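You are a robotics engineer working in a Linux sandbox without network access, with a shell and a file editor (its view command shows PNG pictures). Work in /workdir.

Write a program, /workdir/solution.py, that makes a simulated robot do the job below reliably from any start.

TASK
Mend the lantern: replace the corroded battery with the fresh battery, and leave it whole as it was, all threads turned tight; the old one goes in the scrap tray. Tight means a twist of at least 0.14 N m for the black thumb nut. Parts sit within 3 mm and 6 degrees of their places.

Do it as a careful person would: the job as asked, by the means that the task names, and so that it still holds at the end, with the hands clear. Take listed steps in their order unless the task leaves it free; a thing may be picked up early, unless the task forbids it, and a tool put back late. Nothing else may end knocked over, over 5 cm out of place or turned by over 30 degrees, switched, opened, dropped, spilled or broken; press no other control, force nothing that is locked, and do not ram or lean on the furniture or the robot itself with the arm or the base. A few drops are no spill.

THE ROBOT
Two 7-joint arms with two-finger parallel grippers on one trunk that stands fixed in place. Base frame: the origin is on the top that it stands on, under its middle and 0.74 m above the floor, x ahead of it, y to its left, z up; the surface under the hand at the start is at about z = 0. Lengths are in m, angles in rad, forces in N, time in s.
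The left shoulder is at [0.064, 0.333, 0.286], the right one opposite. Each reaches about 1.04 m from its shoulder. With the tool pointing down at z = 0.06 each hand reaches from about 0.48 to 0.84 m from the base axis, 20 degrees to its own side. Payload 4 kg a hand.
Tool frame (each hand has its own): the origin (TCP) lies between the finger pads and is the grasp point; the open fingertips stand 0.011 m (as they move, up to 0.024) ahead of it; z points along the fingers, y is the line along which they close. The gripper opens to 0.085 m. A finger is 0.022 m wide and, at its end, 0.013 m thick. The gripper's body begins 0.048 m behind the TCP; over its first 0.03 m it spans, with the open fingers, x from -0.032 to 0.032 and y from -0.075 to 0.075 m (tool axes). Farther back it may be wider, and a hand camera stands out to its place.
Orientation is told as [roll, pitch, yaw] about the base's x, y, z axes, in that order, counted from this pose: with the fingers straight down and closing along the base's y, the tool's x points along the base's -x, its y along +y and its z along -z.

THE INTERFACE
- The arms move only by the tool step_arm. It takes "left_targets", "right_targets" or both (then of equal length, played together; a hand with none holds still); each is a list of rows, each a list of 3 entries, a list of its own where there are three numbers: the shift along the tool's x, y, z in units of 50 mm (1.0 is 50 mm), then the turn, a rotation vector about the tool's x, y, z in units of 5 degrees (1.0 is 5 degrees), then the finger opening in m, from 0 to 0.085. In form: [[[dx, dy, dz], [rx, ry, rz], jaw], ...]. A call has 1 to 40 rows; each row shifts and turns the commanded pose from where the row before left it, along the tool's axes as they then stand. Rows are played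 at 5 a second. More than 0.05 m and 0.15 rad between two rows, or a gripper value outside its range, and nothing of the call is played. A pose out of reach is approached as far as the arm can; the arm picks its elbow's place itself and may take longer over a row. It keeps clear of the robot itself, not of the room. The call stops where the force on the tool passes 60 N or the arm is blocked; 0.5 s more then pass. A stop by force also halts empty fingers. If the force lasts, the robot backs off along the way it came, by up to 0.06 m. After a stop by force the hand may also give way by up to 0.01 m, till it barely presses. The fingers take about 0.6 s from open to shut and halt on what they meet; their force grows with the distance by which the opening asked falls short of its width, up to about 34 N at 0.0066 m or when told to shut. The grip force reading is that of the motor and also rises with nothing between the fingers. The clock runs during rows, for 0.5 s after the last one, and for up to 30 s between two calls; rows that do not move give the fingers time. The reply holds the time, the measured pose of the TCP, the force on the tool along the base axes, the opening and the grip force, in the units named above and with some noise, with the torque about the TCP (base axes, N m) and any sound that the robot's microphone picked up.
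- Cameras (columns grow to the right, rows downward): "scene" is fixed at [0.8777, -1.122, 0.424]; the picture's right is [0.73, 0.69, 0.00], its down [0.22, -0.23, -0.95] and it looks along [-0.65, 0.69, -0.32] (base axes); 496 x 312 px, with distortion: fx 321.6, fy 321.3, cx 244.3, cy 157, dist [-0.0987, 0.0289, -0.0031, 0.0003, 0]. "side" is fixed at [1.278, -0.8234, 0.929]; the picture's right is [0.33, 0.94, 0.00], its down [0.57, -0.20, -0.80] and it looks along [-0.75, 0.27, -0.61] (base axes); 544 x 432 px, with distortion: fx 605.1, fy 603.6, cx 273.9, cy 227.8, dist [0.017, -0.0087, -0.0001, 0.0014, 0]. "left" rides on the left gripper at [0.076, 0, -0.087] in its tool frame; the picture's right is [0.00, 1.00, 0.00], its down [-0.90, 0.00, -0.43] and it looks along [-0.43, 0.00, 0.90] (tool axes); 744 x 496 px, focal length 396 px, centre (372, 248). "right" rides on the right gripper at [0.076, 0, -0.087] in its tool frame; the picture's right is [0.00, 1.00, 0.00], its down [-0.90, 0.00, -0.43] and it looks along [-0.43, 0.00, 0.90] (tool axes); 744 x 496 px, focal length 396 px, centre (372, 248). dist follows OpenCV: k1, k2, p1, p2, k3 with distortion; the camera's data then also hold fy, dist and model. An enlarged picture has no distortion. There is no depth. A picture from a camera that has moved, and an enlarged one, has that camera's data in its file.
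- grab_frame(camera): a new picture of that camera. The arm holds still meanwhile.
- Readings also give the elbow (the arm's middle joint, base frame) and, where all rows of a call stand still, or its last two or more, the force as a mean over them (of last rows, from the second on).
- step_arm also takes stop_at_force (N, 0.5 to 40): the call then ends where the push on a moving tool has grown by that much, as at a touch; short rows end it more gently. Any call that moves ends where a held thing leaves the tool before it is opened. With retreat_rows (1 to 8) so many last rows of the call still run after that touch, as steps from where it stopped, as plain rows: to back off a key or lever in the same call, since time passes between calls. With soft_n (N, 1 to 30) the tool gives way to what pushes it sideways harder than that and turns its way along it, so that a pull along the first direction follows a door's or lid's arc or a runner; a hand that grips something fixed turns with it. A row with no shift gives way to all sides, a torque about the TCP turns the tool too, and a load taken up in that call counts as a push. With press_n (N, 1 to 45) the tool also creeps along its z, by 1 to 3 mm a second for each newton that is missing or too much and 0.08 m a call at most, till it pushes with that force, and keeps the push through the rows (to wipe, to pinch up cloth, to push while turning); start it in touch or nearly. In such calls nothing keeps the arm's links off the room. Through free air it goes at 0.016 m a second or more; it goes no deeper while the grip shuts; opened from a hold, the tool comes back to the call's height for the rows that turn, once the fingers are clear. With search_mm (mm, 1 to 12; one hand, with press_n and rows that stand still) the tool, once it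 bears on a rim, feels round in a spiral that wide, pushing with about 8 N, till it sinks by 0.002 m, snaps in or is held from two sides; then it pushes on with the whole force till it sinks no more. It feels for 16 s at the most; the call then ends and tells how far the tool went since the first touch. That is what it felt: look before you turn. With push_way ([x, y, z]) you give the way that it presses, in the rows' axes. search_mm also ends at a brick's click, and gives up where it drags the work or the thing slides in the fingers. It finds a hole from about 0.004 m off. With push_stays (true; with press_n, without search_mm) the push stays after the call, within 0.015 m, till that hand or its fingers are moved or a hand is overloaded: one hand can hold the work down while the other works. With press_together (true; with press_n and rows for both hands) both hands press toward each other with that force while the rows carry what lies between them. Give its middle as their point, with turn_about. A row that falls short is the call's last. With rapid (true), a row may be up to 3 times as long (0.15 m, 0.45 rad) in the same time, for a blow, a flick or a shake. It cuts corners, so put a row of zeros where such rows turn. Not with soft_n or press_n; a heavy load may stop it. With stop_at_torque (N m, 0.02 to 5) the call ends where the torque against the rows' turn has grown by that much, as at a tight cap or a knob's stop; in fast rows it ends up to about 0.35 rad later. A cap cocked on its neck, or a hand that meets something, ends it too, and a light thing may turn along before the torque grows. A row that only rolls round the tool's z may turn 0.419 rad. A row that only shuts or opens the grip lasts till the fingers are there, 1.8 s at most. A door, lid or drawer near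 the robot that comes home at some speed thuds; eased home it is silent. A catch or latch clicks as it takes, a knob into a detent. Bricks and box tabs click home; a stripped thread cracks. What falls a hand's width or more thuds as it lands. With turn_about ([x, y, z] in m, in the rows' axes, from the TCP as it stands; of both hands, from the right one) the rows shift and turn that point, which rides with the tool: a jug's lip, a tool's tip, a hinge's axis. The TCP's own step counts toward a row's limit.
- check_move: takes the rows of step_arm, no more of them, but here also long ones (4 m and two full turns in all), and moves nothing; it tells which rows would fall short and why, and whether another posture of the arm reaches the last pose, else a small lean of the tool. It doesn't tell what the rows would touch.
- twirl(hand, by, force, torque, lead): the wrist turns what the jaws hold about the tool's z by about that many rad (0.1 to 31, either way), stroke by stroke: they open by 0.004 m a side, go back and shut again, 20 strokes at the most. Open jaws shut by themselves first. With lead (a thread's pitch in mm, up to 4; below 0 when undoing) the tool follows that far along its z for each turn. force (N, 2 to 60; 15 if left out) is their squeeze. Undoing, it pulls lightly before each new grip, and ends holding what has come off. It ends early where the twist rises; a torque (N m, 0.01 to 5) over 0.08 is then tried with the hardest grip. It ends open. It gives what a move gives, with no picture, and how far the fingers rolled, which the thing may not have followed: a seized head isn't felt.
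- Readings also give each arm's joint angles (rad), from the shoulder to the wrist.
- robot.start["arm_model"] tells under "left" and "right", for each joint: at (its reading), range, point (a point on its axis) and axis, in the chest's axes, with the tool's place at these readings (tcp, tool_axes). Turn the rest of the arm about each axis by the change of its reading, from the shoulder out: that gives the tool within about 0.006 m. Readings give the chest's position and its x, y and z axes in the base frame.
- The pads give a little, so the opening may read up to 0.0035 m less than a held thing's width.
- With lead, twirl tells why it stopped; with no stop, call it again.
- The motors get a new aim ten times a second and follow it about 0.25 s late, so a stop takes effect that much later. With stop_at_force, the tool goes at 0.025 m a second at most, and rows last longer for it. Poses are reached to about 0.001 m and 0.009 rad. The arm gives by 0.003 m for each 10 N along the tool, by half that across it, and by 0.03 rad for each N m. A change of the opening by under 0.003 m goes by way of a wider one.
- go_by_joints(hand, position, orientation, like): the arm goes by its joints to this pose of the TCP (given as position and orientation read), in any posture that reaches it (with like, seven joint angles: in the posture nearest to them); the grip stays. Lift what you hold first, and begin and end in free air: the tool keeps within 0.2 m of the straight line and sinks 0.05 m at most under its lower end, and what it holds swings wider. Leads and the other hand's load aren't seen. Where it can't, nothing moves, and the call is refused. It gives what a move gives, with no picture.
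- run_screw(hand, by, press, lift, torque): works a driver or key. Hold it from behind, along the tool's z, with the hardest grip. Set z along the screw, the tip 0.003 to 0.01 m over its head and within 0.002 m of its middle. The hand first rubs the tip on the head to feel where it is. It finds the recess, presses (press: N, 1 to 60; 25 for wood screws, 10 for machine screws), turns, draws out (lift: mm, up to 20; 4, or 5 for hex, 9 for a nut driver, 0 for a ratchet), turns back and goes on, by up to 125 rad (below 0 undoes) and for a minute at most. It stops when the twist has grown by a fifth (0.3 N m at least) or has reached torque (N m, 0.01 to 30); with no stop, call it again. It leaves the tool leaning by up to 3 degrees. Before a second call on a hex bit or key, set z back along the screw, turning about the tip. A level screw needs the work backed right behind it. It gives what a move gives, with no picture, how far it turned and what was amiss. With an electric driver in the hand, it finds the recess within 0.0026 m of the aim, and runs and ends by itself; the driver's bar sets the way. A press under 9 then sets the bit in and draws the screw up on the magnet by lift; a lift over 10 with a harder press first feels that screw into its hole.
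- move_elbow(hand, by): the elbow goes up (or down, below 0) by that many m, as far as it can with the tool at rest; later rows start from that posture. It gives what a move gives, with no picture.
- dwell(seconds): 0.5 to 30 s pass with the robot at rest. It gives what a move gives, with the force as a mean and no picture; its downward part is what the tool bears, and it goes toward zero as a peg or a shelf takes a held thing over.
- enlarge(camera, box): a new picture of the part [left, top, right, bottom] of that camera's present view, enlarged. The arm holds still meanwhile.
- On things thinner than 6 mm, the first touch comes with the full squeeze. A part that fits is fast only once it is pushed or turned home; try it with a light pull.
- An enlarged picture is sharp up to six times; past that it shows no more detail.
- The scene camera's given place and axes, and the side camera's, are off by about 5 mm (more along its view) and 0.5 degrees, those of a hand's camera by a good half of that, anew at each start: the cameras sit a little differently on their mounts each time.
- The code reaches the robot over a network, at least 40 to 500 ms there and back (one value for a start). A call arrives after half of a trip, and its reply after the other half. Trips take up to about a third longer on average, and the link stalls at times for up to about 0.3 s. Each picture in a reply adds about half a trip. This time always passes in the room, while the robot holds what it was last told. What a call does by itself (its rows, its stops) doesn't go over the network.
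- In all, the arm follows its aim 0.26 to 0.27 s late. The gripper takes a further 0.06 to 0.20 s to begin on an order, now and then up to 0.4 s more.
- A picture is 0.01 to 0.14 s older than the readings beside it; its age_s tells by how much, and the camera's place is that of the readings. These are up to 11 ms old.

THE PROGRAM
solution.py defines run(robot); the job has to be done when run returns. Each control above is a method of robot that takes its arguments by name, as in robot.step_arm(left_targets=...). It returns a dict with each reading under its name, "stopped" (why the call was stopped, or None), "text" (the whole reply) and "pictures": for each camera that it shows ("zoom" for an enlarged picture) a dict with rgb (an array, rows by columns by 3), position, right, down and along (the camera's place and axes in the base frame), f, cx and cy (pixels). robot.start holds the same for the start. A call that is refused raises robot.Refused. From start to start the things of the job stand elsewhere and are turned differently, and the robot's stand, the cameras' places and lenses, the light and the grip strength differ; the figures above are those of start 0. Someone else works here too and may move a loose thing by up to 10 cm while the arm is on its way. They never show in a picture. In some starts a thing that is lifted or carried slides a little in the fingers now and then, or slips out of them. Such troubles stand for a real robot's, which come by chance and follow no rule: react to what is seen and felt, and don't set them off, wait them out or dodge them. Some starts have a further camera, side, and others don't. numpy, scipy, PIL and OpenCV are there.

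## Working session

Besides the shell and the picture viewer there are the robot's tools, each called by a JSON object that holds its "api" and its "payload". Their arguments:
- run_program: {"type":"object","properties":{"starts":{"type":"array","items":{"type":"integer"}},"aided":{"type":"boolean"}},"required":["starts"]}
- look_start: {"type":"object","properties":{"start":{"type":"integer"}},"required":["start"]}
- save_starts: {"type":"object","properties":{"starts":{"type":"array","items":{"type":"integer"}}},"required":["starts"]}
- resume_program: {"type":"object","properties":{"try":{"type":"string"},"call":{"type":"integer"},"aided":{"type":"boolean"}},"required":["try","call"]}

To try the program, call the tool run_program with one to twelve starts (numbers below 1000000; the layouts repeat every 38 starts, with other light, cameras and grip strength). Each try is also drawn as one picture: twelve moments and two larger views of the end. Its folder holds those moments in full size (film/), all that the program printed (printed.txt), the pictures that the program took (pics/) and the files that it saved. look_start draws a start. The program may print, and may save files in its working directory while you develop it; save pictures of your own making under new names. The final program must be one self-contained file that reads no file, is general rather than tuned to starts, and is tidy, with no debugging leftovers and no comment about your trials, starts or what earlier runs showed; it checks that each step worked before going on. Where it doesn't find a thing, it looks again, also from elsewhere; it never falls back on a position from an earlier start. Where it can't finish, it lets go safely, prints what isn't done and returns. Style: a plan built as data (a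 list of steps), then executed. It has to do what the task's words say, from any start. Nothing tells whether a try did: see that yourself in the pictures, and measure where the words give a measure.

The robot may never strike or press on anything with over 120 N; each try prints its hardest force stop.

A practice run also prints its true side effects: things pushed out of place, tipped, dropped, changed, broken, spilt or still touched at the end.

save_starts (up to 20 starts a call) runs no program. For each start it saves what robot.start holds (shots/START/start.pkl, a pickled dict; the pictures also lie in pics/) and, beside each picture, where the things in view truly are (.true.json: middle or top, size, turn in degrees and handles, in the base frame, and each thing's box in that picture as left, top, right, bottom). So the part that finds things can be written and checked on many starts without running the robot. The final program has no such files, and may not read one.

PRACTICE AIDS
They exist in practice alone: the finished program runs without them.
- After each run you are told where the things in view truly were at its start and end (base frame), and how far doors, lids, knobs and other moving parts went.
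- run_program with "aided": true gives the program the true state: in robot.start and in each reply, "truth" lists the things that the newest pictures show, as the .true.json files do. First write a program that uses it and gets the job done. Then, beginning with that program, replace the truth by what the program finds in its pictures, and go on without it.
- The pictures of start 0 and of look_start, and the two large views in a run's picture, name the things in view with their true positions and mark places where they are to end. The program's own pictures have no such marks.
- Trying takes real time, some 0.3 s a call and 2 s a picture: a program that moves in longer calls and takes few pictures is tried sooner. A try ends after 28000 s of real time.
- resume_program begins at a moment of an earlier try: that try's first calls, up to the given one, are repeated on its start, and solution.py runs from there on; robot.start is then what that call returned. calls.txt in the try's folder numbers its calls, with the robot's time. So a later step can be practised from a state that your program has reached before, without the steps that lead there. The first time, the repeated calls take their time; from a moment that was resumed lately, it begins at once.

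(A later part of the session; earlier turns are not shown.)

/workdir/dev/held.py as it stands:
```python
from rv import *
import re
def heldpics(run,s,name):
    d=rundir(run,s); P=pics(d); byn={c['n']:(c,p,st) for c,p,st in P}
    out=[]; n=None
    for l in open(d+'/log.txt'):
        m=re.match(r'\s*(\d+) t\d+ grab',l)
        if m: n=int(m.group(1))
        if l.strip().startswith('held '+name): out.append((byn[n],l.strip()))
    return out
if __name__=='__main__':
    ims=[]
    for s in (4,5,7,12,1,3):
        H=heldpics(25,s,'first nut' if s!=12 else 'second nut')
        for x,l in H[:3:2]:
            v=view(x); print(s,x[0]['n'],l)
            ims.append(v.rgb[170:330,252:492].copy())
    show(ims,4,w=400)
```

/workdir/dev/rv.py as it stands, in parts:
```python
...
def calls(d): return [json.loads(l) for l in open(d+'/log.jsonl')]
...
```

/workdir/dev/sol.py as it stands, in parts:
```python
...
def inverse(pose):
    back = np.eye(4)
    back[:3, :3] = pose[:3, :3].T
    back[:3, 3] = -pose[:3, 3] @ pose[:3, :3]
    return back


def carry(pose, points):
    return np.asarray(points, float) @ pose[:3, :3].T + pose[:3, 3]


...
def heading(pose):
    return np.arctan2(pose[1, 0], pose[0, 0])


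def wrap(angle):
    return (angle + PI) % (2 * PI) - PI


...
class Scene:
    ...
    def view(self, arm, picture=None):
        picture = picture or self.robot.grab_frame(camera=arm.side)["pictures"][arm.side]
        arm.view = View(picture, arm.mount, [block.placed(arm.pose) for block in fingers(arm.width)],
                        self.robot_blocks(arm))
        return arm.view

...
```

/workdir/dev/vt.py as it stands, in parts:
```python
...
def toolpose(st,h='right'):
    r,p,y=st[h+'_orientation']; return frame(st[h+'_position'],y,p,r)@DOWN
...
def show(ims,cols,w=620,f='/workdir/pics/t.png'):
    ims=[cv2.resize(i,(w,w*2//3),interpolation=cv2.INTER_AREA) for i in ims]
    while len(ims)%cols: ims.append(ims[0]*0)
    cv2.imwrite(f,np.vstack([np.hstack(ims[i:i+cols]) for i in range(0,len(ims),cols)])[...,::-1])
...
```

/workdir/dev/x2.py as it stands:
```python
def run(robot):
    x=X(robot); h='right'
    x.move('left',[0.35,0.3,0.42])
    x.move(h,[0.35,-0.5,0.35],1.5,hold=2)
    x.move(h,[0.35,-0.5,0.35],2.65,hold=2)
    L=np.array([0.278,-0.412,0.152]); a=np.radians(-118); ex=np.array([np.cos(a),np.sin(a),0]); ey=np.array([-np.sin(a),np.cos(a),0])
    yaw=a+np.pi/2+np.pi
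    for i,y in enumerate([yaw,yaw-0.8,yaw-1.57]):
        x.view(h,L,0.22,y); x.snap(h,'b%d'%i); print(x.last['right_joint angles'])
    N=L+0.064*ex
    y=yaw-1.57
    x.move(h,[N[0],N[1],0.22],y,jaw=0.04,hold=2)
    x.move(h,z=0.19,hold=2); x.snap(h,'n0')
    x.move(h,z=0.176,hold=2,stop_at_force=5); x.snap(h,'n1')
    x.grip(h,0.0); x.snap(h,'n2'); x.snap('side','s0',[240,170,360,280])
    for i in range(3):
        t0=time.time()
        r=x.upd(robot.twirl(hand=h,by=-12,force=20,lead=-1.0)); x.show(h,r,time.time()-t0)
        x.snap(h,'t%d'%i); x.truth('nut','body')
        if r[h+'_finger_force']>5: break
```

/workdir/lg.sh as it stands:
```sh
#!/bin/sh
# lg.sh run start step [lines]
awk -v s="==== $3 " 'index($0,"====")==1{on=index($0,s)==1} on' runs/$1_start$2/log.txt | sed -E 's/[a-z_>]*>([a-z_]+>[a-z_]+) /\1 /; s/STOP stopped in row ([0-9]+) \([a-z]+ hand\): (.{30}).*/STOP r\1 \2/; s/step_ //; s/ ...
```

```bash
cd /workdir; grep -n -B3 -A6 twirl dev/x2.py dev/x11.py | cut -c1-220 | head -70; for r in 006 018 020; do echo == $r; cut -c1-260 runs/${r}_start0/printed.txt | tail -14; done
```

```text
dev/x2.py-15-    x.grip(h,0.0); x.snap(h,'n2'); x.snap('side','s0',[240,170,360,280])
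dev/x2.py-16-    for i in range(3):
dev/x2.py-17-        t0=time.time()
dev/x2.py:18:        r=x.upd(robot.twirl(hand=h,by=-12,force=20,lead=-1.0)); x.show(h,r,time.time()-t0)
dev/x2.py-19-        x.snap(h,'t%d'%i); x.truth('nut','body')
dev/x2.py-20-        if r[h+'_finger_force']>5: break
--
dev/x11.py-3-def run(robot):
dev/x11.py-4-    x=X(robot); h='right'; x.jaw[h]=0.032
dev/x11.py-5-    x.move(h,z=0.181)
dev/x11.py:6:    r=x.upd(x.r.twirl(hand=h,by=6,force=15,torque=0.22,lead=0.8)); x.sync(h); x.show(h,r); st(x,h,r,'twirl')
dev/x11.py-7-    x.jaw[h]=0.032; x.move(h,z=0.181); x.grip(h,0)
dev/x11.py-8-    for t in (0.1,0.15,0.2,0.25,0.3):
dev/x11.py-9-        r=x.play(h,roll(0.02,0,0)*6,'loose',stop_at_torque=t); st(x,h,r,'loose%.2f'%t)
dev/x11.py-10-        x.grip(h,0.032); x.grip(h,0)
dev/x11.py-11-    r=x.play(h,roll(0.5,0,0)); st(x,h,r,'back')
dev/x11.py-12-    for t in (0.06,0.1,0.15,0.2,0.25,0.3):
== 006
t21.5 [0.2485, -0.4683, 0.1759] [0.0, 0.002, 1.084] F [0.9, 0.2, -0.3] T [-0.03, -0.01, 0.0] w 0.0409 0.1 err [ 0.5  0.2 -0.1]  the left forearm leant on something, up to 10 N hardest press of base, trunk or arm so far: 51 N stops so far: 1
t23.7 [0.2483, -0.4683, 0.1764] [0.0, 0.0, 1.084] F [-2.0, 0.6, 1.4] T [0.05, 0.02, 0.01] w 0.0218 34.1 grip the left forearm leant on something, up to 10 N hardest press of base, trunk or arm so far: 51 N stops so far: 1
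t81.6 [0.2484, -0.4685, 0.1777] [-0.005, -0.003, -2.632] F [-0.1, 0.7, 0.4] T [-0.01, -0.02, -0.01] w 0.0322 0.1 65.22740197181702 the left forearm leant on something, up to 10 N hardest press of base, trunk or arm so far: 51 N stops so far: 1 fingers rolled: 
   TRUE red lantern body [0.278, -0.412, 0.08] [0.156, 0.1, 0.159] -118.0 0 [0.0, 0.159] 
   TRUE black thumb nut [0.308, -0.356, 0.161] [0.022, 0.022, 0.018] -118.0 0 [0.152, 0.17] 
   TRUE black thumb nut [0.248, -0.469, 0.163] [0.022, 0.022, 0.018] -151.0 0 [0.154, 0.172] 
t148.8 [0.2486, -0.4681, 0.1806] [0.0, -0.017, 3.079] F [0.4, 0.8, -0.1] T [-0.02, 0.0, 0.0] w 0.0322 0.1 90.70722079277039 hardest press of base, trunk or arm so far: 51 N stops so far: 1 fingers rolled: -12.008 strokes: 6
   TRUE red lantern body [0.279, -0.412, 0.08] [0.156, 0.1, 0.159] -118.0 0 [0.0, 0.159] 
   TRUE black thumb nut [0.309, -0.355, 0.161] [0.022, 0.022, 0.018] -118.0 0 [0.152, 0.17] 
   TRUE black thumb nut [0.248, -0.468, 0.164] [0.022, 0.022, 0.018] 175.0 0 [0.155, 0.173] 
t222.7 [0.2475, -0.4682, 0.182] [0.01, -0.012, 2.511] F [-0.7, 0.0, -0.4] T [0.01, 0.0, -0.02] w 0.0328 0.1 93.87851643562317 hardest press of base, trunk or arm so far: 51 N stops so far: 1 fingers rolled: -12.008 strokes: 6
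   TRUE red lantern body [0.278, -0.412, 0.08] [0.156, 0.1, 0.159] -118.0 0 [0.0, 0.159] 
   TRUE black thumb nut [0.308, -0.356, 0.161] [0.022, 0.022, 0.018] -118.0 0 [0.152, 0.17] 
   TRUE black thumb nut [0.248, -0.469, 0.166] [0.022, 0.022, 0.018] 142.0 0 [0.157, 0.175] 
== 018
t613 p 0.2447 -0.4781 0.1763 o 0.000 0.000 1.890 F 0.1 -0.2 -0.9 T -0.08 -0.04 0.16 w 0.0216 31.8 q -0.4 0.0 0.3 2.3 -0.0 0.8 -0.6 e [ 0.3 -1.1  0.1] tight
t615 p 0.2443 -0.4778 0.1763 o 0.000 0.000 1.829 F -1.9 0.7 -2.9 T -0.02 -0.03 0.06 w 0.0216 31.8 q -0.3 0.0 0.3 2.3 -0.0 0.8 -0.6 e [-0.1 -0.8  0.1] tight
t617 p 0.2442 -0.4777 0.1763 o 0.000 0.000 1.766 F 0.3 1.0 0.1 T -0.05 -0.05 0.08 w 0.0216 32.6 q -0.3 0.0 0.3 2.3 -0.0 0.8 -0.7 e [-0.2 -0.7  0.1] tight
t618 p 0.2434 -0.4772 0.1768 o 0.002 0.002 1.707 F 0.2 0.5 -2.6 T -0.04 0.04 0.10 w 0.0216 32.1 q -0.3 0.0 0.3 2.3 -0.0 0.8 -0.7 e [-1.  -0.2  0.6] tight
t620 p 0.2435 -0.4770 0.1769 o 0.002 0.002 1.648 F -1.5 0.6 -2.2 T 0.04 -0.01 0.07 w 0.0216 32.6 q -0.3 0.0 0.3 2.3 -0.0 0.8 -0.8 e [-0.9  0.   0.7] tight
t622 p 0.2436 -0.4762 0.1769 o 0.004 0.003 1.590 F 0.2 0.2 -3.1 T -0.04 0.03 0.04 w 0.0216 33.0 q -0.3 0.0 0.3 2.3 -0.0 0.8 -0.9 e [-0.8  0.8  0.7] tight
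t623 p 0.2442 -0.4765 0.1766 o 0.000 0.000 1.527 F -0.6 0.0 0.4 T -0.06 0.09 0.02 w 0.0216 32.5 q -0.3 0.0 0.3 2.3 -0.0 0.8 -0.9 e [-0.2  0.5  0.4] tight
t624 p 0.2439 -0.4777 0.1769 o 0.002 0.000 1.470 F -1.3 -0.1 -0.5 T -0.04 -0.01 0.05 w 0.0216 32.5 q -0.3 0.0 0.3 2.3 -0.0 0.8 -1.0 e [-0.5 -0.7  0.7] tight
t626 p 0.2437 -0.4772 0.1764 o 0.000 -0.002 1.407 F -0.3 -0.5 -0.3 T -0.03 -0.02 0.05 w 0.0216 33.2 q -0.3 0.0 0.3 2.3 -0.0 0.8 -1.0 e [-0.7 -0.2  0.2] tight
t628 p 0.2437 -0.4771 0.1760 o 0.000 -0.002 1.407 F 0.3 -0.9 -0.2 T 0.00 0.00 0.01 w 0.034 0.1 q -0.3 0.0 0.3 2.3 -0.0 0.8 -1.0 e [-0.7 -0.1 -0.2] grip
t629 p 0.2436 -0.4765 0.2501 o -0.003 0.000 1.407 F 0.7 0.1 0.6 T 0.03 0.02 0.04 w 0.0343 0.1 q -0.3 -0.1 0.3 2.2 0.0 1.1 -1.1 e [-0.8  0.5  0.1] 
   TRUE red lantern body [0.297, -0.444, 0.08] [0.156, 0.1, 0.159] -147.0 0 [0.0, 0.159] 
   TRUE black thumb nut [0.351, -0.409, 0.162] [0.022, 0.022, 0.018] -118.0 0 [0.153, 0.171] 
   TRUE black thumb nut [0.243, -0.478, 0.161] [0.022, 0.022, 0.018] -81.0 0 [0.152, 0.17] 
== 020
t683 p 0.2486 -0.4758 0.1820 o 0.004 -0.005 2.421 F -1.5 1.2 10.7 T 0.14 0.03 0.03 w 0.0214 34.2 q -1.8 0.1 -1.2 2.3 0.2 0.8 -0.3 e [ 0.2 -0.1  0. ] 
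t684 p 0.2488 -0.4759 0.1819 o 0.005 -0.005 2.400 F -0.1 1.1 0.5 T 0.00 -0.03 -0.13 w 0.0214 33.4 q -1.8 0.1 -1.2 2.3 0.2 0.8 -0.3 e [ 0.2 -0.1 -0.1] t stopped in row 3 (right hand): the torque grew by the amount asked; the commanded pose is now the measured o
t686 p 0.2488 -0.4759 0.1819 o 0.005 -0.005 2.404 F -0.2 -0.3 0.0 T 0.02 0.02 0.02 w 0.0323 0.0 q -1.8 0.1 -1.2 2.3 0.2 0.8 -0.3 e [0. 0. 0.] grip
t686 p 0.2488 -0.4759 0.1819 o 0.005 -0.005 2.404 F 0.6 0.1 0.3 T -0.01 0.03 0.00 w 0.0323 0.1 q -1.8 0.1 -1.2 2.3 0.2 0.8 -0.3 e [ 0.   0.  -0.1] 
t688 p 0.2488 -0.4759 0.1819 o 0.007 -0.005 2.403 F 0.2 0.5 -0.4 T 0.01 -0.04 -0.02 w 0.021 33.7 q -1.8 0.1 -1.2 2.3 0.2 0.8 -0.3 e [ 0.   0.  -0.1] grip
t689 p 0.2489 -0.4760 0.1819 o 0.007 -0.007 2.403 F -4.0 2.6 11.2 T 0.08 -0.02 -0.02 w 0.021 33.5 q -1.8 0.1 -1.2 2.3 0.2 0.8 -0.3 e [ 0.1 -0.1 -0.1] 
t690 p 0.2490 -0.4763 0.1819 o 0.009 -0.009 2.386 F 0.3 -0.2 0.3 T 0.03 0.00 -0.12 w 0.0218 33.7 q -1.7 0.1 -1.2 2.3 0.2 0.8 -0.3 e [ 0.1 -0.3  0. ] t stopped in row 3 (right hand): the torque grew by the amount asked; the commanded pose is now the measured on
t692 p 0.2490 -0.4763 0.1818 o 0.009 -0.009 2.388 F 0.0 -0.3 -0.8 T 0.04 -0.02 -0.04 w 0.0327 0.1 q -1.7 0.1 -1.2 2.3 0.2 0.8 -0.3 e [ 0.   0.  -0.1] grip
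t693 p 0.2490 -0.4763 0.1818 o 0.009 -0.009 2.388 F 0.0 0.4 0.0 T 0.01 -0.02 0.04 w 0.0327 0.0 q -1.7 0.1 -1.2 2.3 0.2 0.8 -0.3 e [ 0.   0.  -0.2] 
t695 p 0.2490 -0.4763 0.1819 o 0.009 -0.009 2.388 F 0.3 -0.8 -0.2 T -0.03 0.05 0.00 w 0.0216 33.9 q -1.7 0.1 -1.2 2.3 0.2 0.8 -0.3 e [ 0.   0.  -0.1] grip
t696 p 0.2491 -0.4764 0.1818 o 0.009 -0.010 2.388 F -3.9 1.6 10.5 T 0.10 -0.01 0.04 w 0.0216 33.3 q -1.7 0.1 -1.2 2.3 0.2 0.8 -0.3 e [ 0.1 -0.1 -0.2] 
t698 p 0.2492 -0.4766 0.1817 o 0.014 -0.009 2.328 F -0.7 -0.2 -0.3 T 0.04 -0.02 -0.02 w 0.0216 33.7 q -1.7 0.1 -1.1 2.3 0.2 0.8 -0.4 e [ 0.1 -0.2 -0.1] t stopped in row 3 (right hand): the torque grew by the amount asked; the commanded pose is now the measured
t699 p 0.2492 -0.4766 0.1817 o 0.012 -0.009 2.328 F -0.6 -0.4 -0.3 T 0.02 0.05 0.01 w 0.0326 0.1 q -1.7 0.1 -1.1 2.3 0.2 0.8 -0.4 e [0. 0. 0.] grip
t700 p 0.2506 -0.4758 0.2518 o 0.014 -0.007 2.330 F 0.1 -0.4 -0.2 T 0.01 -0.02 -0.01 w 0.0326 0.0 q -1.8 -0.1 -1.0 2.1 -0.1 1.1 0.0 e [1.4 0.8 1.8] 
```

```bash
cd /workdir; grep -h -c "leant" runs/025*/log.txt; grep -h "heard\|left the tool" runs/025*/log.txt | cut -c1-220 | head; cd dev; cat > slides.py <<'EOF'
from rv import *
import re,sys
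TRUE = {"lantern": "red lantern body", "fresh battery": "fresh battery","corroded battery": "corroded battery", "bar": "yellow hold-down bar", "deck": "white lamp deck",
         "globe": "clear lantern globe", "hood": "red lantern hood", "first nut": "black thumb nut", "second nut": "black thumb nut"}
for d in sorted(glob.glob('/workdir/runs/'+sys.argv[1]+'_start*')):
    C=calls(d); st={}; byn={}
    for c in C:
        st.update(c['reply']); byn[c['n']]=(c,dict(st))
    prev=None; n=None; holds=0; lines=[]
    for l in open(d+'/log.txt'):
        m=re.match(r'\s*(\d+) t\d+ grab_ (\w) (\S+)',l)
        if m: n=int(m.group(1)); where=m.group(3)
        if 'take>grip' in l: prev=None; holds+=1
        m=re.match(r'\s+held (.*?) (True|False)',l)
        if not m: continue
        c,s=byn[n]; side=c['args']['camera']; T=toolpose(s,side)
        ts=[t for t in c['reply'].get('truth',[]) if t['name']==TRUE[m.group(1)]]
        if not ts: continue
        t=min(ts,key=lambda t:np.linalg.norm(np.array(t['centre'])-T[:3,3]))
        p=carry(inverse(T),t['centre'])*1000; yaw=np.degrees(wrap(2*(np.radians(t['yaw'])-heading(T)))/2)
        cur=np.r_[p,yaw,t['tilt']]
        if prev is not None and (np.abs(cur-prev)[:3].max()>2 or np.abs(cur-prev)[3:].max()>2.5) or prev is None and t['tilt']>2:
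            lines.append('   %d %s %s  %s -> %s  %s'%(n,m.group(1),m.group(2),None if prev is None else np.round(prev,1),np.round(cur,1),where[-30:]))
        prev=cur
    print(d[-12:],'holds',holds); print('\n'.join(lines))
EOF
python slides.py 025;python slides.py 023
```

```text
0
0
0
0
0
0
0
0
0
0
s/025_start0 holds 6
   104 first nut True  [  0.9   0.3  17.6 -50.9   1. ] -> [  0.8   0.5  15.6 -47.4   0. ]  >set_aside>put>sight_held>view
   246 deck False  [ 0.3 -0.4 29.3  0.   0. ] -> [ 0.8 -0.3 32.6 -4.   0. ]  >set_aside>put>sight_held>view
s/025_start1 holds 16
   256 bar True  [28.4  0.6 18.8 89.8  0. ] -> [ 28.1  -0.2  19.2 -89.8   0. ]  >set_aside>put>sight_held>view
   338 bar True  [ 28.9   0.1  19.2 -89.6   0. ] -> [29.6 -0.4 19.2 89.8  1. ]  t_in>bring>put>sight_held>view
   340 bar True  [29.6 -0.4 19.2 89.8  1. ] -> [ 29.6   0.4  19.5 -89.7   1. ]  ring>put>lower>sight_held>view
/025_start10 holds 16

/025_start12 holds 3

s/025_start2 holds 16
   104 first nut True  [  3.1  -0.3  16.6 -36.4   0. ] -> [  3.2   0.2  16.6 -42.4   0. ]  >set_aside>put>sight_held>view
   281 corroded battery True  [ 3.  -0.3 30.9 -0.5  0. ] -> [ 2.4 -0.1 39.3  0.3  2. ]  crap>bring>put>sight_held>view
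   714 globe True  [  1.3  -0.1  27.  -11.    0. ] -> [  1.   -0.5  31.5 -11.1   0. ]  ring>put>lower>sight_held>view
s/025_start3 holds 15
   255 bar True  [26.9  0.  19.7 89.5  1. ] -> [ 26.    0.1  19.7 -89.9   1. ]  side>put>lower>sight_held>view
s/025_start4 holds 2

s/025_start5 holds 2

s/025_start7 holds 2

s/025_start9 holds 5
   347 globe False  [  0.9  -0.1  34.6 -10.2   1. ] -> [  0.6  -0.   46.7 -11.4   0. ]  >set_aside>put>sight_held>view
s/023_start0 holds 9
   175 second nut True  [-1.6  0.1 18.4 57.4  0. ] -> [-2.  -0.3 17.6 57.5  3. ]  >set_aside>put>sight_held>view
   202 hood True  [ 0.5  0.6 23.2 -0.2  0. ] -> [ 0.4 -0.2 27.4 -0.2  0. ]  >set_aside>put>sight_held>view
s/023_start2 holds 11
   99 first nut True  [ -3.3  -0.   18.7 -34.2   0. ] -> [ -3.6  -0.2  18.1 -49.5   5. ]  >set_aside>put>sight_held>view
   101 first nut True  [ -3.6  -0.2  18.1 -49.5   5. ] -> [ -3.9  -0.   15.  -46.    8. ]  side>put>lower>sight_held>view
   163 second nut True  [ -1.1   0.1  19.2 -11.6   0. ] -> [ -0.7  -0.4  15.5 -14.1   3. ]  >set_aside>put>sight_held>view
   254 bar True  [ 29.1  -0.1  18.6 -89.6   1. ] -> [29.2 -0.4 19.3 89.9  1. ]  side>put>lower>sight_held>view
   344 fresh battery True  [ 1.9 -0.5 28.5  0.1  0. ] -> [ 2.9  0.  35.6 -0.   0. ]  t_in>bring>put>sight_held>view
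   346 fresh battery True  [ 2.9  0.  35.6 -0.   0. ] -> [ 2.4 -0.1 40.2 -0.5  1. ]  ring>put>lower>sight_held>view
   405 fresh battery True  [ 2.2 -0.6 28.3  0.5  0. ] -> [ 2.2 -0.2 34.   0.1  1. ]  t_in>bring>put>sight_held>view
   492 fresh battery True  [ 1.9 -0.1 28.6  0.3  0. ] -> [ 2.2  0.1 32.3  0.4  0. ]  t_in>bring>put>sight_held>view
s/023_start6 holds 9
   297 bar True  [ 27.3   0.   19.3 -89.6   0. ] -> [ 27.3   0.2  19.4 -89.6   5. ]  >set_aside>put>sight_held>view
   299 bar True  [ 27.3   0.2  19.4 -89.6   5. ] -> [ 27.7   0.1  19.4 -89.8   1. ]  side>put>lower>sight_held>view
   472 fresh battery True  [ 2.6  0.  28.4  0.   0. ] -> [ 2.6  0.7 32.  -0.   0. ]  t_in>bring>put>sight_held>view
s/023_start8 holds 10
   175 second nut True  [-1.8  0.3 17.5 24.9  0. ] -> [-1.  -0.7 17.6 24.9  3. ]  >set_aside>put>sight_held>view
```

```bash
cd /workdir; ./lg.sh 025 2 15 400 | sed 's/| head.*//' | grep -v "settle\|swing" | head -48; cd dev; cat > h2.py <<'EOF'
from held import *
ims=[]
for s,idx in ((2,(3,4,5)),(9,(0,1,2)),(1,(0,4)),(3,(4,)),(10,(4,)),(0,(0,2))):
    H=heldpics(25,s,'globe')
    for i in idx:
        x,l=H[i]; v=view(x); print(s,x[0]['n'],l)
        ims.append(v.rgb[150:490,117:627].copy())
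show(ims,4,w=450)
EOF
python h2.py
```

```text
==== 15 put back the globe (call 410)
 412 t1025 r reach_for>grip (0.4103 -0.4562 0.1629) y-2.68 w0.0787 F(-0.1 -0.1 0.1)
       search globe None 
       sight globe good 122/155 doubt 0.1 ERR(-1.5 -1.2 -0.0) 0.0F tilt 0/0.0
 414 t1029 r take>reach_for (0.4110 -0.4568 0.1100) y-2.65 w0.0787 F(0.6 -0.1 0.6) cpu1.3
       sight globe good 160/198 doubt 0.1 ERR(-1.7 -0.9 -0.0) 0.0F tilt 0/0.0
 417 t1034 r take>reach_for (0.4099 -0.4556 0.0628) y-2.62 w0.0787 F(-0.6 0.1 0.2)
       search globe None 
       sight globe good 169/216 doubt 0.0 ERR(-2.0 -0.9 0.0) 0.0F tilt 0/0.0
 420 t1038 r take>grip (0.4098 -0.4558 0.0625) y-2.56 w0.0571 F(-0.2 -0.1 0.1)
 421 t1041 r take>go (0.4120 -0.4565 0.1631) y-2.56 w0.0571 F(-0.1 -0.1 -0.2)
       held globe True good 116/151 doubt 0.1 ERR(-1.4 0.0 0.8) 0.0F tilt 0/0.4 in hand [-0.2 -0.8 62.3]
       sight lantern good 138/150 doubt 0.1 ERR(-0.7 -0.7 0.0) 0.3 tilt 0/0.0
       held globe True good 124/148 doubt 0.1 ERR(-1.6 -0.2 -0.0) 0.0F tilt 0/0.3 in hand [-0.3 -0.1 62.2]
       confirm good 85/87 doubt 0.2 [-0.2 -0.1 -0.   0.  -0.   1.3]
 431 t1066 r lower>go (0.3503 -0.2953 0.1446) y-3.00 w0.0571 F(-0.7 -0.5 -0.8)
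       held globe True good 96/146 doubt 0.1 ERR(-1.2 -0.9 0.7) 0.0F tilt 0/0.4 in hand [-0.  -0.3 61.9]
       confirm good 63/66 doubt 0.1 [-0.5 -0.  -0.   0.  -0.  -0.7]
 433 t1069 r lower>press (0.3502 -0.2962 0.1403) y-3.00 w0.0571 F(-0.1 -0.2 1.2)
 434 t1072 r lower>press (0.3503 -0.2961 0.1403) y-3.00 w0.0571 F(0.2 -1.0 2.9)
       held globe True good 92/149 doubt 0.1 ERR(-1.6 -0.2 0.2) 0.0F tilt 0/0.1 in hand [-0.3 -0.4 62.1]
       confirm good 63/67 doubt 0.1 [-0.5 -0.1 -0.  -0.  -0.  -1.3]
 445 t1085 r lower>press (0.3520 -0.2958 0.1402) y-2.99 w0.0571 F(-0.0 -0.0 1.1)
 446 t1088 r lower>press (0.3520 -0.2958 0.1402) y-2.99 w0.0571 F(0.0 -0.1 2.6)
       held globe True good 110/146 doubt 0.1 ERR(-0.9 -0.2 0.3) 0.0F tilt 0/0.1 in hand [-0.2 -0.1 61.9]
       confirm good 61/65 doubt 0.1 [-0.3 -0.1 -0.  -0.   0.  -0.7]
 450 t1093 r lower>press (0.3484 -0.2953 0.1400) y-3.00 w0.0571 F(-0.4 -0.2 1.1)
 451 t1096 r lower>press (0.3484 -0.2953 0.1401) y-3.00 w0.0571 F(-0.2 -1.1 2.9)
       held globe True good 97/146 doubt 0.1 ERR(-1.4 -0.4 0.9) 0.0F tilt 0/0.3 in hand [ 0.  -0.2 62.2]
       confirm good 63/67 doubt 0.1 [-0.2  0.  -0.  -0.  -0.  -1.3]
 459 t1106 r lower>press (0.3503 -0.2967 0.1399) y-3.00 w0.0571 F(-0.3 -0.4 1.2)
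 460 t1109 r lower>press (0.3502 -0.2968 0.1398) y-3.00 w0.0571 F(-0.3 -0.5 2.5)
       held globe True good 99/148 doubt 0.1 ERR(-1.6 -0.0 0.9) 0.0F tilt 0/0.1 in hand [-0.1 -0.2 61.9]
       confirm good 62/66 doubt 0.1 [-0.2 -0.1 -0.  -0.   0.  -1.3]
 463 t1113 r lower>press (0.3500 -0.2940 0.1407) y-3.00 w0.0571 F(-0.1 0.6 1.6)
 464 t1116 r lower>press (0.3500 -0.2940 0.1407) y-3.00 w0.0571 F(0.0 1.1 2.8)
       held globe True good 94/148 doubt 0.1 ERR(-0.5 -0.1 0.5) 0.0F tilt 0/0.3 in hand [ 0.  -0.1 62.2]
       confirm good 63/66 doubt 0.1 [-0.1  0.2 -0.  -0.  -0.  -1.9]
 468 t1121 r lower>press (0.3518 -0.2957 0.1403) y-3.00 w0.0571 F(0.0 -0.6 1.1)
 469 t1124 r lower>press (0.3518 -0.2956 0.1403) y-3.00 w0.0571 F(-0.1 -0.7 2.7)
       held globe True good 111/148 doubt 0.1 ERR(-1.1 -0.8 0.5) 0.0F tilt 0/0.3 in hand [ 0.1 -0.3 61.8]
       confirm good 61/65 doubt 0.1 [-0.3  0.1  0.  -0.  -0.  -1.4]
 477 t1134 r lower>press (0.3480 -0.2958 0.1396) y-2.99 w0.0571 F(-0.3 -0.4 1.2)
 478 t1137 r lower>press (0.3479 -0.2958 0.1396) y-2.99 w0.0571 F(-0.5 -1.1 2.5)
!!!! TROUBLE the globe does not go down to its place [('put_in', 1477), ('bring', 1353), ('put', 1326), ('lower', 1300)]
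 479 t1142 r recover (0.3460 -0.2949 0.2488) y-2.99 w0.0571 F(0.6 -0.5 -0.5)
==== 15 put back the globe (call 479)
       sight lantern good 139/150 doubt 0.1 ERR(-1.0 -0.9 0.0) 0.3 tilt 0/0.0
2 422 held globe True good 116/151 doubt 0.1 ERR(-1.4 0.0 0.8) 0.0F tilt 0/0.4 in hand [-0.2 -0.8 62.3]
2 430 held globe True good 124/148 doubt 0.1 ERR(-1.6 -0.2 -0.0) 0.0F tilt 0/0.3 in hand [-0.3 -0.1 62.2]
2 432 held globe True good 96/146 doubt 0.1 ERR(-1.2 -0.9 0.7) 0.0F tilt 0/0.4 in hand [-0.  -0.3 61.9]
9 345 held globe True good 109/151 doubt 0.1 ERR(-0.3 -0.5 -0.0) 0.0 tilt 1/0.0 in hand [ 0.5 -0.3 69.6]
9 347 held globe False BAD 47/147 doubt 0.2 ERR(-0.0 0.3 12.1) 0.0 tilt 0/0.1 in hand [ 0.5 -0.3 69.6]
9 351 held globe False BAD 48/147 doubt 0.2 ERR(0.0 0.3 13.6) 0.0 tilt 0/0.2 in hand [ 0.5 -0.3 69.6]
1 206 held globe True good 129/153 doubt 0.1 ERR(-0.6 0.3 -0.3) 0.0F tilt 0/0.1 in hand [ 0.1 -0.2 63.4]
1 412 held globe True good 131/151 doubt 0.1 ERR(-0.2 -0.4 0.6) 0.0F tilt 0/0.2 in hand [-0.4  0.  63.1]
3 420 held globe True good 118/149 doubt 0.1 ERR(0.7 -1.1 -0.4) 0.0 tilt 0/0.2 in hand [ 0.6  0.9 62.5]
10 436 held globe True good 121/148 doubt 0.1 ERR(-1.3 0.1 0.7) 0.0F tilt 0/0.1 in hand [ 0.5 -0.7 63.5]
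0 220 held globe True good 137/153 doubt 0.1 ERR(-0.6 -1.8 -0.3) 0.0 tilt 0/0.3 in hand [ 0.1 -0.2 63.4]
0 224 held globe True good 121/150 doubt 0.1 ERR(-0.9 0.2 0.8) 0.0 tilt 1/0.1 in hand [ 0.6  0.2 63.1]
```

View /workdir/pics/t.png

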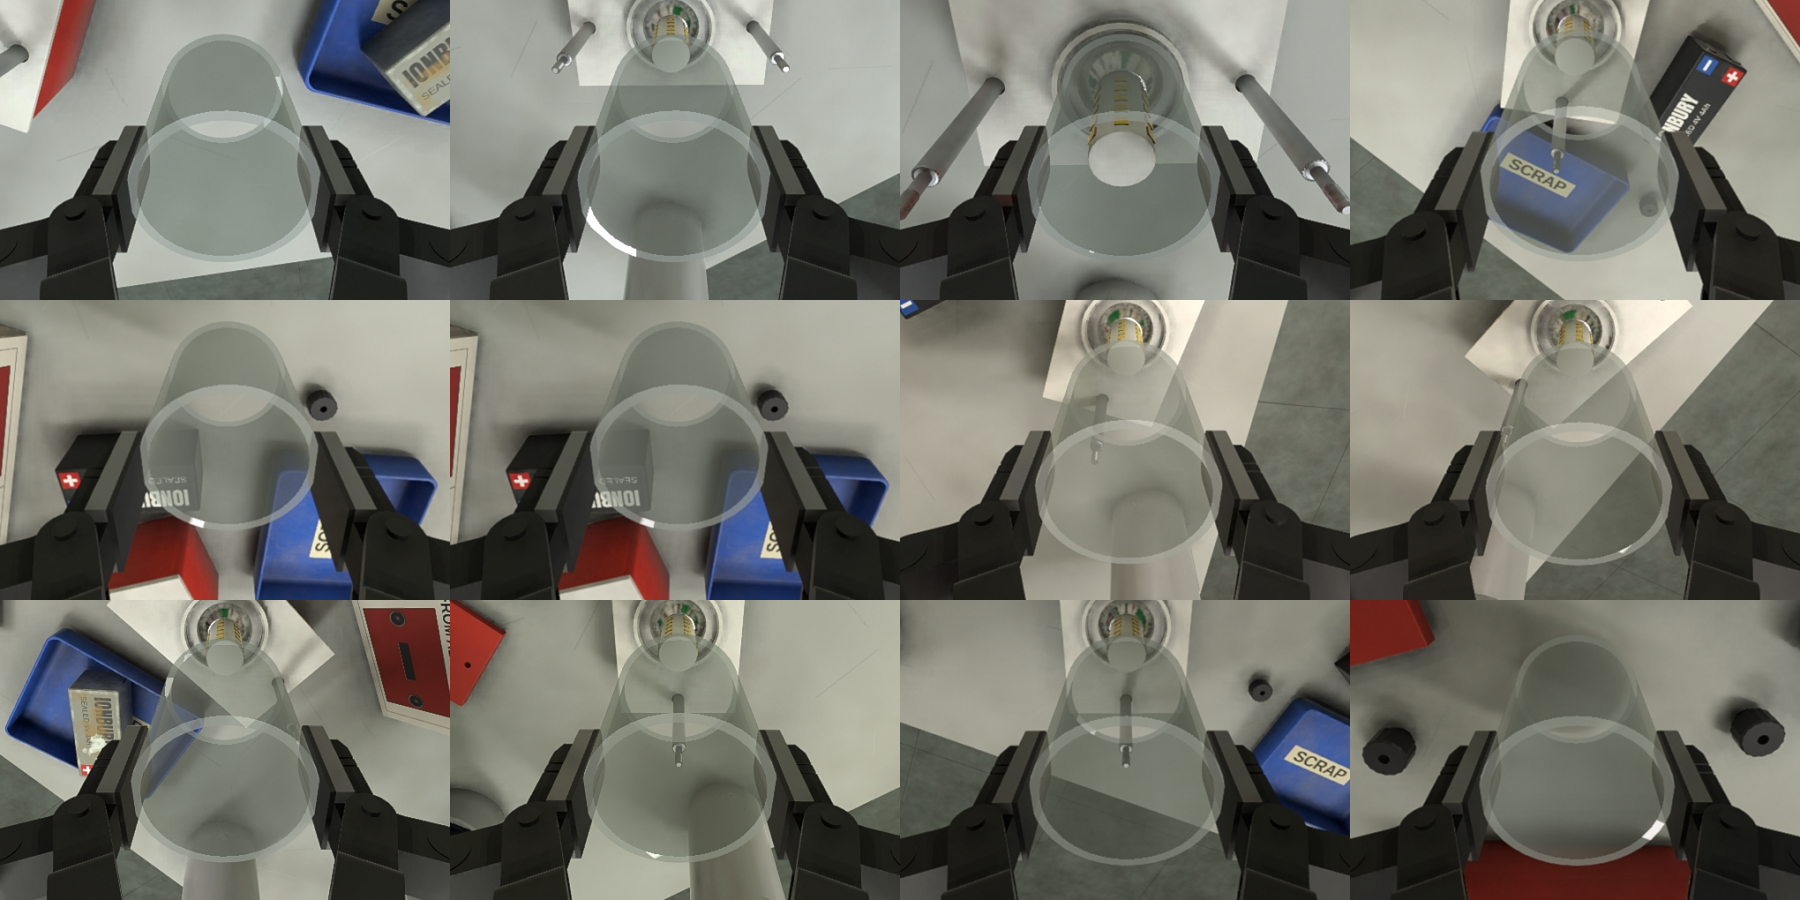

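```bash
cd /workdir; python - <<'EOF'
import json
for l in open(f'/workdir/runs/025_start2/log.jsonl'):
    c=json.loads(l)
    if (405<c['n']<480 or 700<c['n']<740) and c['call']=='grab_frame':
        print(c['n'],[(t['name'][:9],t['centre'],t['tilt']) for t in c['reply'].get('truth',[]) if 'globe' in t['name'] or 'deck' in t['name'] or 'body' in t['name']])
EOF
./lg.sh 025 2 15 900 | sed 's/| head.*//' | grep -v "settle\|swing" | tail -32; for s in 1 3 10; do for k in 15 16; do ./lg.sh 025 $s $k 900 | grep "press\|confirm" | sed 's/| head.*//'; done; done
```

```text
410 [('red lante', [0.351, -0.295, 0.08], 0), ('white lam', [0.351, -0.295, 0.101], 0), ('clear lan', [0.412, -0.455, 0.035], 0)]
413 [('red lante', [0.351, -0.295, 0.08], 0), ('white lam', [0.351, -0.295, 0.101], 0), ('clear lan', [0.412, -0.455, 0.035], 0)]
415 [('red lante', [0.351, -0.295, 0.08], 0), ('white lam', [0.351, -0.295, 0.101], 0), ('clear lan', [0.412, -0.455, 0.035], 0)]
418 [('red lante', [0.351, -0.295, 0.08], 0), ('white lam', [0.351, -0.295, 0.101], 0), ('clear lan', [0.412, -0.455, 0.035], 0)]
422 [('red lante', [0.351, -0.295, 0.08], 0), ('white lam', [0.351, -0.295, 0.101], 0), ('clear lan', [0.413, -0.456, 0.136], 0)]
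425 [('red lante', [0.351, -0.295, 0.08], 0), ('white lam', [0.351, -0.295, 0.101], 0), ('clear lan', [0.281, -0.225, 0.165], 1)]
428 [('red lante', [0.351, -0.295, 0.08], 0), ('white lam', [0.351, -0.295, 0.101], 0), ('clear lan', [0.352, -0.296, 0.244], 1)]
430 [('red lante', [0.351, -0.295, 0.08], 0), ('white lam', [0.351, -0.295, 0.101], 0), ('clear lan', [0.352, -0.296, 0.223], 0)]
432 [('red lante', [0.351, -0.295, 0.08], 0), ('white lam', [0.351, -0.295, 0.101], 0), ('clear lan', [0.352, -0.295, 0.118], 0)]
435 [('red lante', [0.351, -0.295, 0.08], 0), ('white lam', [0.351, -0.295, 0.101], 0), ('clear lan', [0.352, -0.296, 0.113], 0)]
447 [('red lante', [0.351, -0.295, 0.08], 0), ('white lam', [0.351, -0.295, 0.101], 0), ('clear lan', [0.353, -0.296, 0.113], 0)]
452 [('red lante', [0.351, -0.295, 0.08], 0), ('white lam', [0.351, -0.295, 0.101], 0), ('clear lan', [0.35, -0.295, 0.113], 0)]
461 [('red lante', [0.351, -0.295, 0.08], 0), ('white lam', [0.351, -0.295, 0.101], 0), ('clear lan', [0.352, -0.297, 0.112], 0)]
465 [('red lante', [0.351, -0.295, 0.08], 0), ('white lam', [0.351, -0.295, 0.101], 0), ('clear lan', [0.351, -0.294, 0.113], 0)]
470 [('red lante', [0.351, -0.295, 0.08], 0), ('white lam', [0.351, -0.295, 0.101], 0), ('clear lan', [0.353, -0.295, 0.113], 0)]
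703 [('red lante', [0.351, -0.295, 0.08], 0), ('white lam', [0.351, -0.295, 0.101], 0), ('clear lan', [0.352, -0.297, 0.113], 0)]
707 [('red lante', [0.351, -0.295, 0.08], 0), ('white lam', [0.351, -0.295, 0.101], 0), ('clear lan', [0.352, -0.296, 0.113], 0)]
714 [('red lante', [0.351, -0.295, 0.08], 0), ('white lam', [0.351, -0.296, 0.101], 0), ('clear lan', [0.35, -0.296, 0.108], 0)]
721 [('red lante', [0.351, -0.296, 0.08], 0), ('white lam', [0.351, -0.297, 0.101], 0), ('clear lan', [0.351, -0.297, 0.107], 0)]
724 [('red lante', [0.351, -0.296, 0.08], 0), ('white lam', [0.351, -0.297, 0.101], 0), ('clear lan', [0.351, -0.297, 0.107], 0)]
726 [('red lante', [0.351, -0.296, 0.08], 0), ('white lam', [0.351, -0.297, 0.101], 0), ('clear lan', [0.351, -0.297, 0.107], 0)]
728 [('red lante', [0.351, -0.296, 0.08], 0), ('white lam', [0.351, -0.297, 0.101], 0), ('clear lan', [0.351, -0.297, 0.107], 0)]
734 [('red lante', [0.351, -0.296, 0.08], 0), ('white lam', [0.351, -0.297, 0.101], 0), ('clear lan', [0.351, -0.297, 0.107], 0)]
736 [('red lante', [0.351, -0.296, 0.08], 0), ('white lam', [0.351, -0.297, 0.101], 0), ('clear lan', [0.351, -0.297, 0.107], 0)]
738 [('red lante', [0.351, -0.296, 0.08], 0), ('white lam', [0.351, -0.297, 0.101], 0), ('clear lan', [0.351, -0.297, 0.107], 0)]
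       confirm good 60/64 doubt 0.1 [-0.   0.5 -0.  -0.  -0.  -2. ]
 687 t1492 r lower>press (0.3480 -0.2965 0.1391) y-2.99 w0.0566 F(0.1 0.1 1.1)
 688 t1494 r lower>press (0.3480 -0.2964 0.1392) y-2.99 w0.0566 F(-0.6 0.2 2.7)
!!!! TROUBLE the globe does not go down to its place [('put_in', 1477), ('bring', 1353), ('put', 1326), ('lower', 1300)]
 689 t1500 r recover (0.3466 -0.2967 0.2480) y-2.99 w0.0566 F(-0.1 -0.5 -0.7)
==== 15 put back the globe (call 689)
       sight lantern good 136/149 doubt 0.1 ERR(-0.8 -1.5 0.0) 0.3 tilt 0/0.0
       held globe True good 119/148 doubt 0.1 ERR(-1.3 -0.3 1.1) 0.0F tilt 1/0.3 in hand [-0.1 -0.6 61.9]
       confirm good 74/87 doubt 0.2 [-0.5 -0.4 -0.   0.   0.   1.7]
 698 t1520 r lower>go (0.3502 -0.2970 0.1448) y-2.99 w0.0566 F(-0.1 0.2 -0.6)
       held globe True good 100/146 doubt 0.1 ERR(-1.4 -0.7 0.6) 0.0F tilt 1/0.3 in hand [-0.1 -0.1 62.2]
       confirm good 64/68 doubt 0.1 [-0.3  0.2 -0.   0.  -0.  -0.2]
 701 t1524 r lower>press (0.3505 -0.2964 0.1400) y-2.99 w0.0566 F(-0.2 0.1 1.1)
 702 t1526 r lower>press (0.3505 -0.2966 0.1400) y-2.99 w0.0566 F(-0.5 0.6 2.7)
       held globe True good 95/145 doubt 0.1 ERR(-1.3 0.2 1.0) 0.0F tilt 0/0.1 in hand [-0.1 -0.2 62. ]
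       confirm good 61/65 doubt 0.1 [-0.4 -0.2 -0.  -0.  -0.  -1.7]
 705 t1531 r lower>press (0.3505 -0.2962 0.1401) y-3.00 w0.0566 F(0.1 -0.4 1.2)
 706 t1533 r lower>press (0.3506 -0.2962 0.1400) y-3.00 w0.0566 F(-0.3 -0.6 2.5)
       held globe True good 86/145 doubt 0.1 ERR(-1.0 0.1 0.8) 0.0F tilt 0/0.2 in hand [ 0.1 -0.5 62.2]
       confirm good 62/65 doubt 0.1 [-0.7  0.1 -0.  -0.  -0.  -1.7]
 711 t1540 r lower>press (0.3491 -0.2961 0.1433) y-3.00 w0.0566 F(0.2 1.0 1.5)
 712 t1542 r lower>press (0.3488 -0.2965 0.1395) y-3.00 w0.0566 F(0.3 1.1 1.9)
 713 t1545 r lower>press (0.3488 -0.2965 0.1395) y-3.00 w0.0566 F(-0.2 -0.2 2.7)
       held globe True good 98/151 doubt 0.1 ERR(-0.8 -0.4 -0.1) 0.0F tilt 0/0.3 in hand [-0.1 -0.4 66.6]
       confirm good 63/66 doubt 0.1 [-0.2  0.3 -0.   0.  -0.  -0.3]
 716 t1550 r lower>press (0.3499 -0.2970 0.1419) y-3.00 w0.0566 F(-0.2 0.7 -0.1)
 717 t1552 r lower>press (0.3501 -0.2975 0.1400) y-3.00 w0.0566 F(-0.6 0.8 2.1)
 718 t1554 r release>grip (0.3501 -0.2974 0.1400) y-3.00 w0.0781 F(-0.1 -0.1 0.1)
 719 t1557 r release>go (0.3496 -0.2978 0.1784) y-3.00 w0.0781 F(0.4 0.0 0.4)
 720 t1559 r release>go (0.3503 -0.2982 0.2502) y-3.00 w0.0781 F(-0.2 0.1 1.0)
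       sight lantern good 167/233 doubt 0.1 ERR(-0.5 -1.4 0.0) 0.3 tilt 0/0.0
       sight globe good 92/145 doubt 0.1 ERR(-0.9 -1.1 -0.0) 0.0F tilt 0/0.0
       confirm good 66/70 doubt 0.1 [-0.1 -0.1 -0.  -0.  -0.   1.1]
       confirm good 54/57 doubt 0.1 [-0.6  0.2 -0.   0.  -0.   0.9]
 415 t1112 r lower>press (0.2912 -0.4799 0.1364) y2.93 w0.0573 F(0.1 0.1 -0.6)
 416 t1115 r lower>press (0.2913 -0.4800 0.1355) y2.93 w0.0573 F(-0.5 0.1 2.3)
       confirm BAD 0/0 doubt 30.0 [-0.  0.  0. -0. -0.  0.]
       confirm BAD 0/0 doubt 30.0 [0. 0. 0. 0. 0. 0.]
 444 t1176 r lower>press (0.2907 -0.4795 0.1889) y2.15 w0.0136 F(-0.3 0.0 -1.2)
 445 t1178 r lower>press (0.2909 -0.4795 0.1828) y2.15 w0.0136 F(-0.2 0.2 0.6)
 446 t1181 r lower>press (0.2909 -0.4794 0.1828) y2.15 w0.0136 F(-0.1 0.1 1.7)
       confirm good 69/70 doubt 0.1 [-0.   0.2 -0.   0.   0.  -0.1]
       confirm good 55/56 doubt 0.1 [ 0.3 -0.   0.  -0.  -0.  -1.3]
 423 t1086 l lower>press (0.3849 0.3522 0.1379) y-3.05 w0.0571 F(-0.3 -0.2 -0.2)
 424 t1088 l lower>press (0.3851 0.3527 0.1346) y-3.05 w0.0571 F(-1.0 0.1 2.1)
 425 t1091 l lower>press (0.3851 0.3527 0.1346) y-3.05 w0.0571 F(-0.7 -0.1 2.9)
       confirm BAD 0/0 doubt 30.0 [0. 0. 0. 0. 0. 0.]
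       confirm BAD 0/0 doubt 30.0 [0. 0. 0. 0. 0. 0.]
 454 t1156 l lower>press (0.3847 0.3539 0.1901) y-2.26 w0.0134 F(-0.2 0.0 -1.1)
 455 t1158 l lower>press (0.3846 0.3541 0.1845) y-2.26 w0.0134 F(-0.3 -0.3 0.7)
 456 t1161 l lower>press (0.3845 0.3541 0.1844) y-2.26 w0.0134 F(-0.4 -0.6 2.0)
       confirm good 67/70 doubt 0.2 [-0.1  0.2  0.   0.  -0.  -0.6]
       confirm good 53/53 doubt 0.1 [-0.3  0.5  0.  -0.   0.  -1.9]
 443 t1060 r lower>press (0.3130 -0.2371 0.1386) y-3.00 w0.0575 F(0.1 -0.1 -0.6)
 444 t1062 r lower>press (0.3125 -0.2375 0.1361) y-3.00 w0.0575 F(-0.4 0.2 2.1)
 445 t1065 r lower>press (0.3123 -0.2375 0.1361) y-3.00 w0.0575 F(-0.6 -0.1 2.6)
       confirm BAD 0/0 doubt 30.0 [0. 0. 0. 0. 0. 0.]
       confirm BAD 0/0 doubt 30.0 [0. 0. 0. 0. 0. 0.]
 473 t1120 r lower>press (0.3141 -0.2373 0.1945) y-3.01 w0.0138 F(0.0 0.4 -0.3)
 474 t1122 r lower>press (0.3137 -0.2372 0.1838) y-3.01 w0.0138 F(-0.1 0.1 -1.2)
 475 t1125 r lower>press (0.3138 -0.2371 0.1837) y-3.01 w0.0138 F(-0.5 -0.1 1.9)
```

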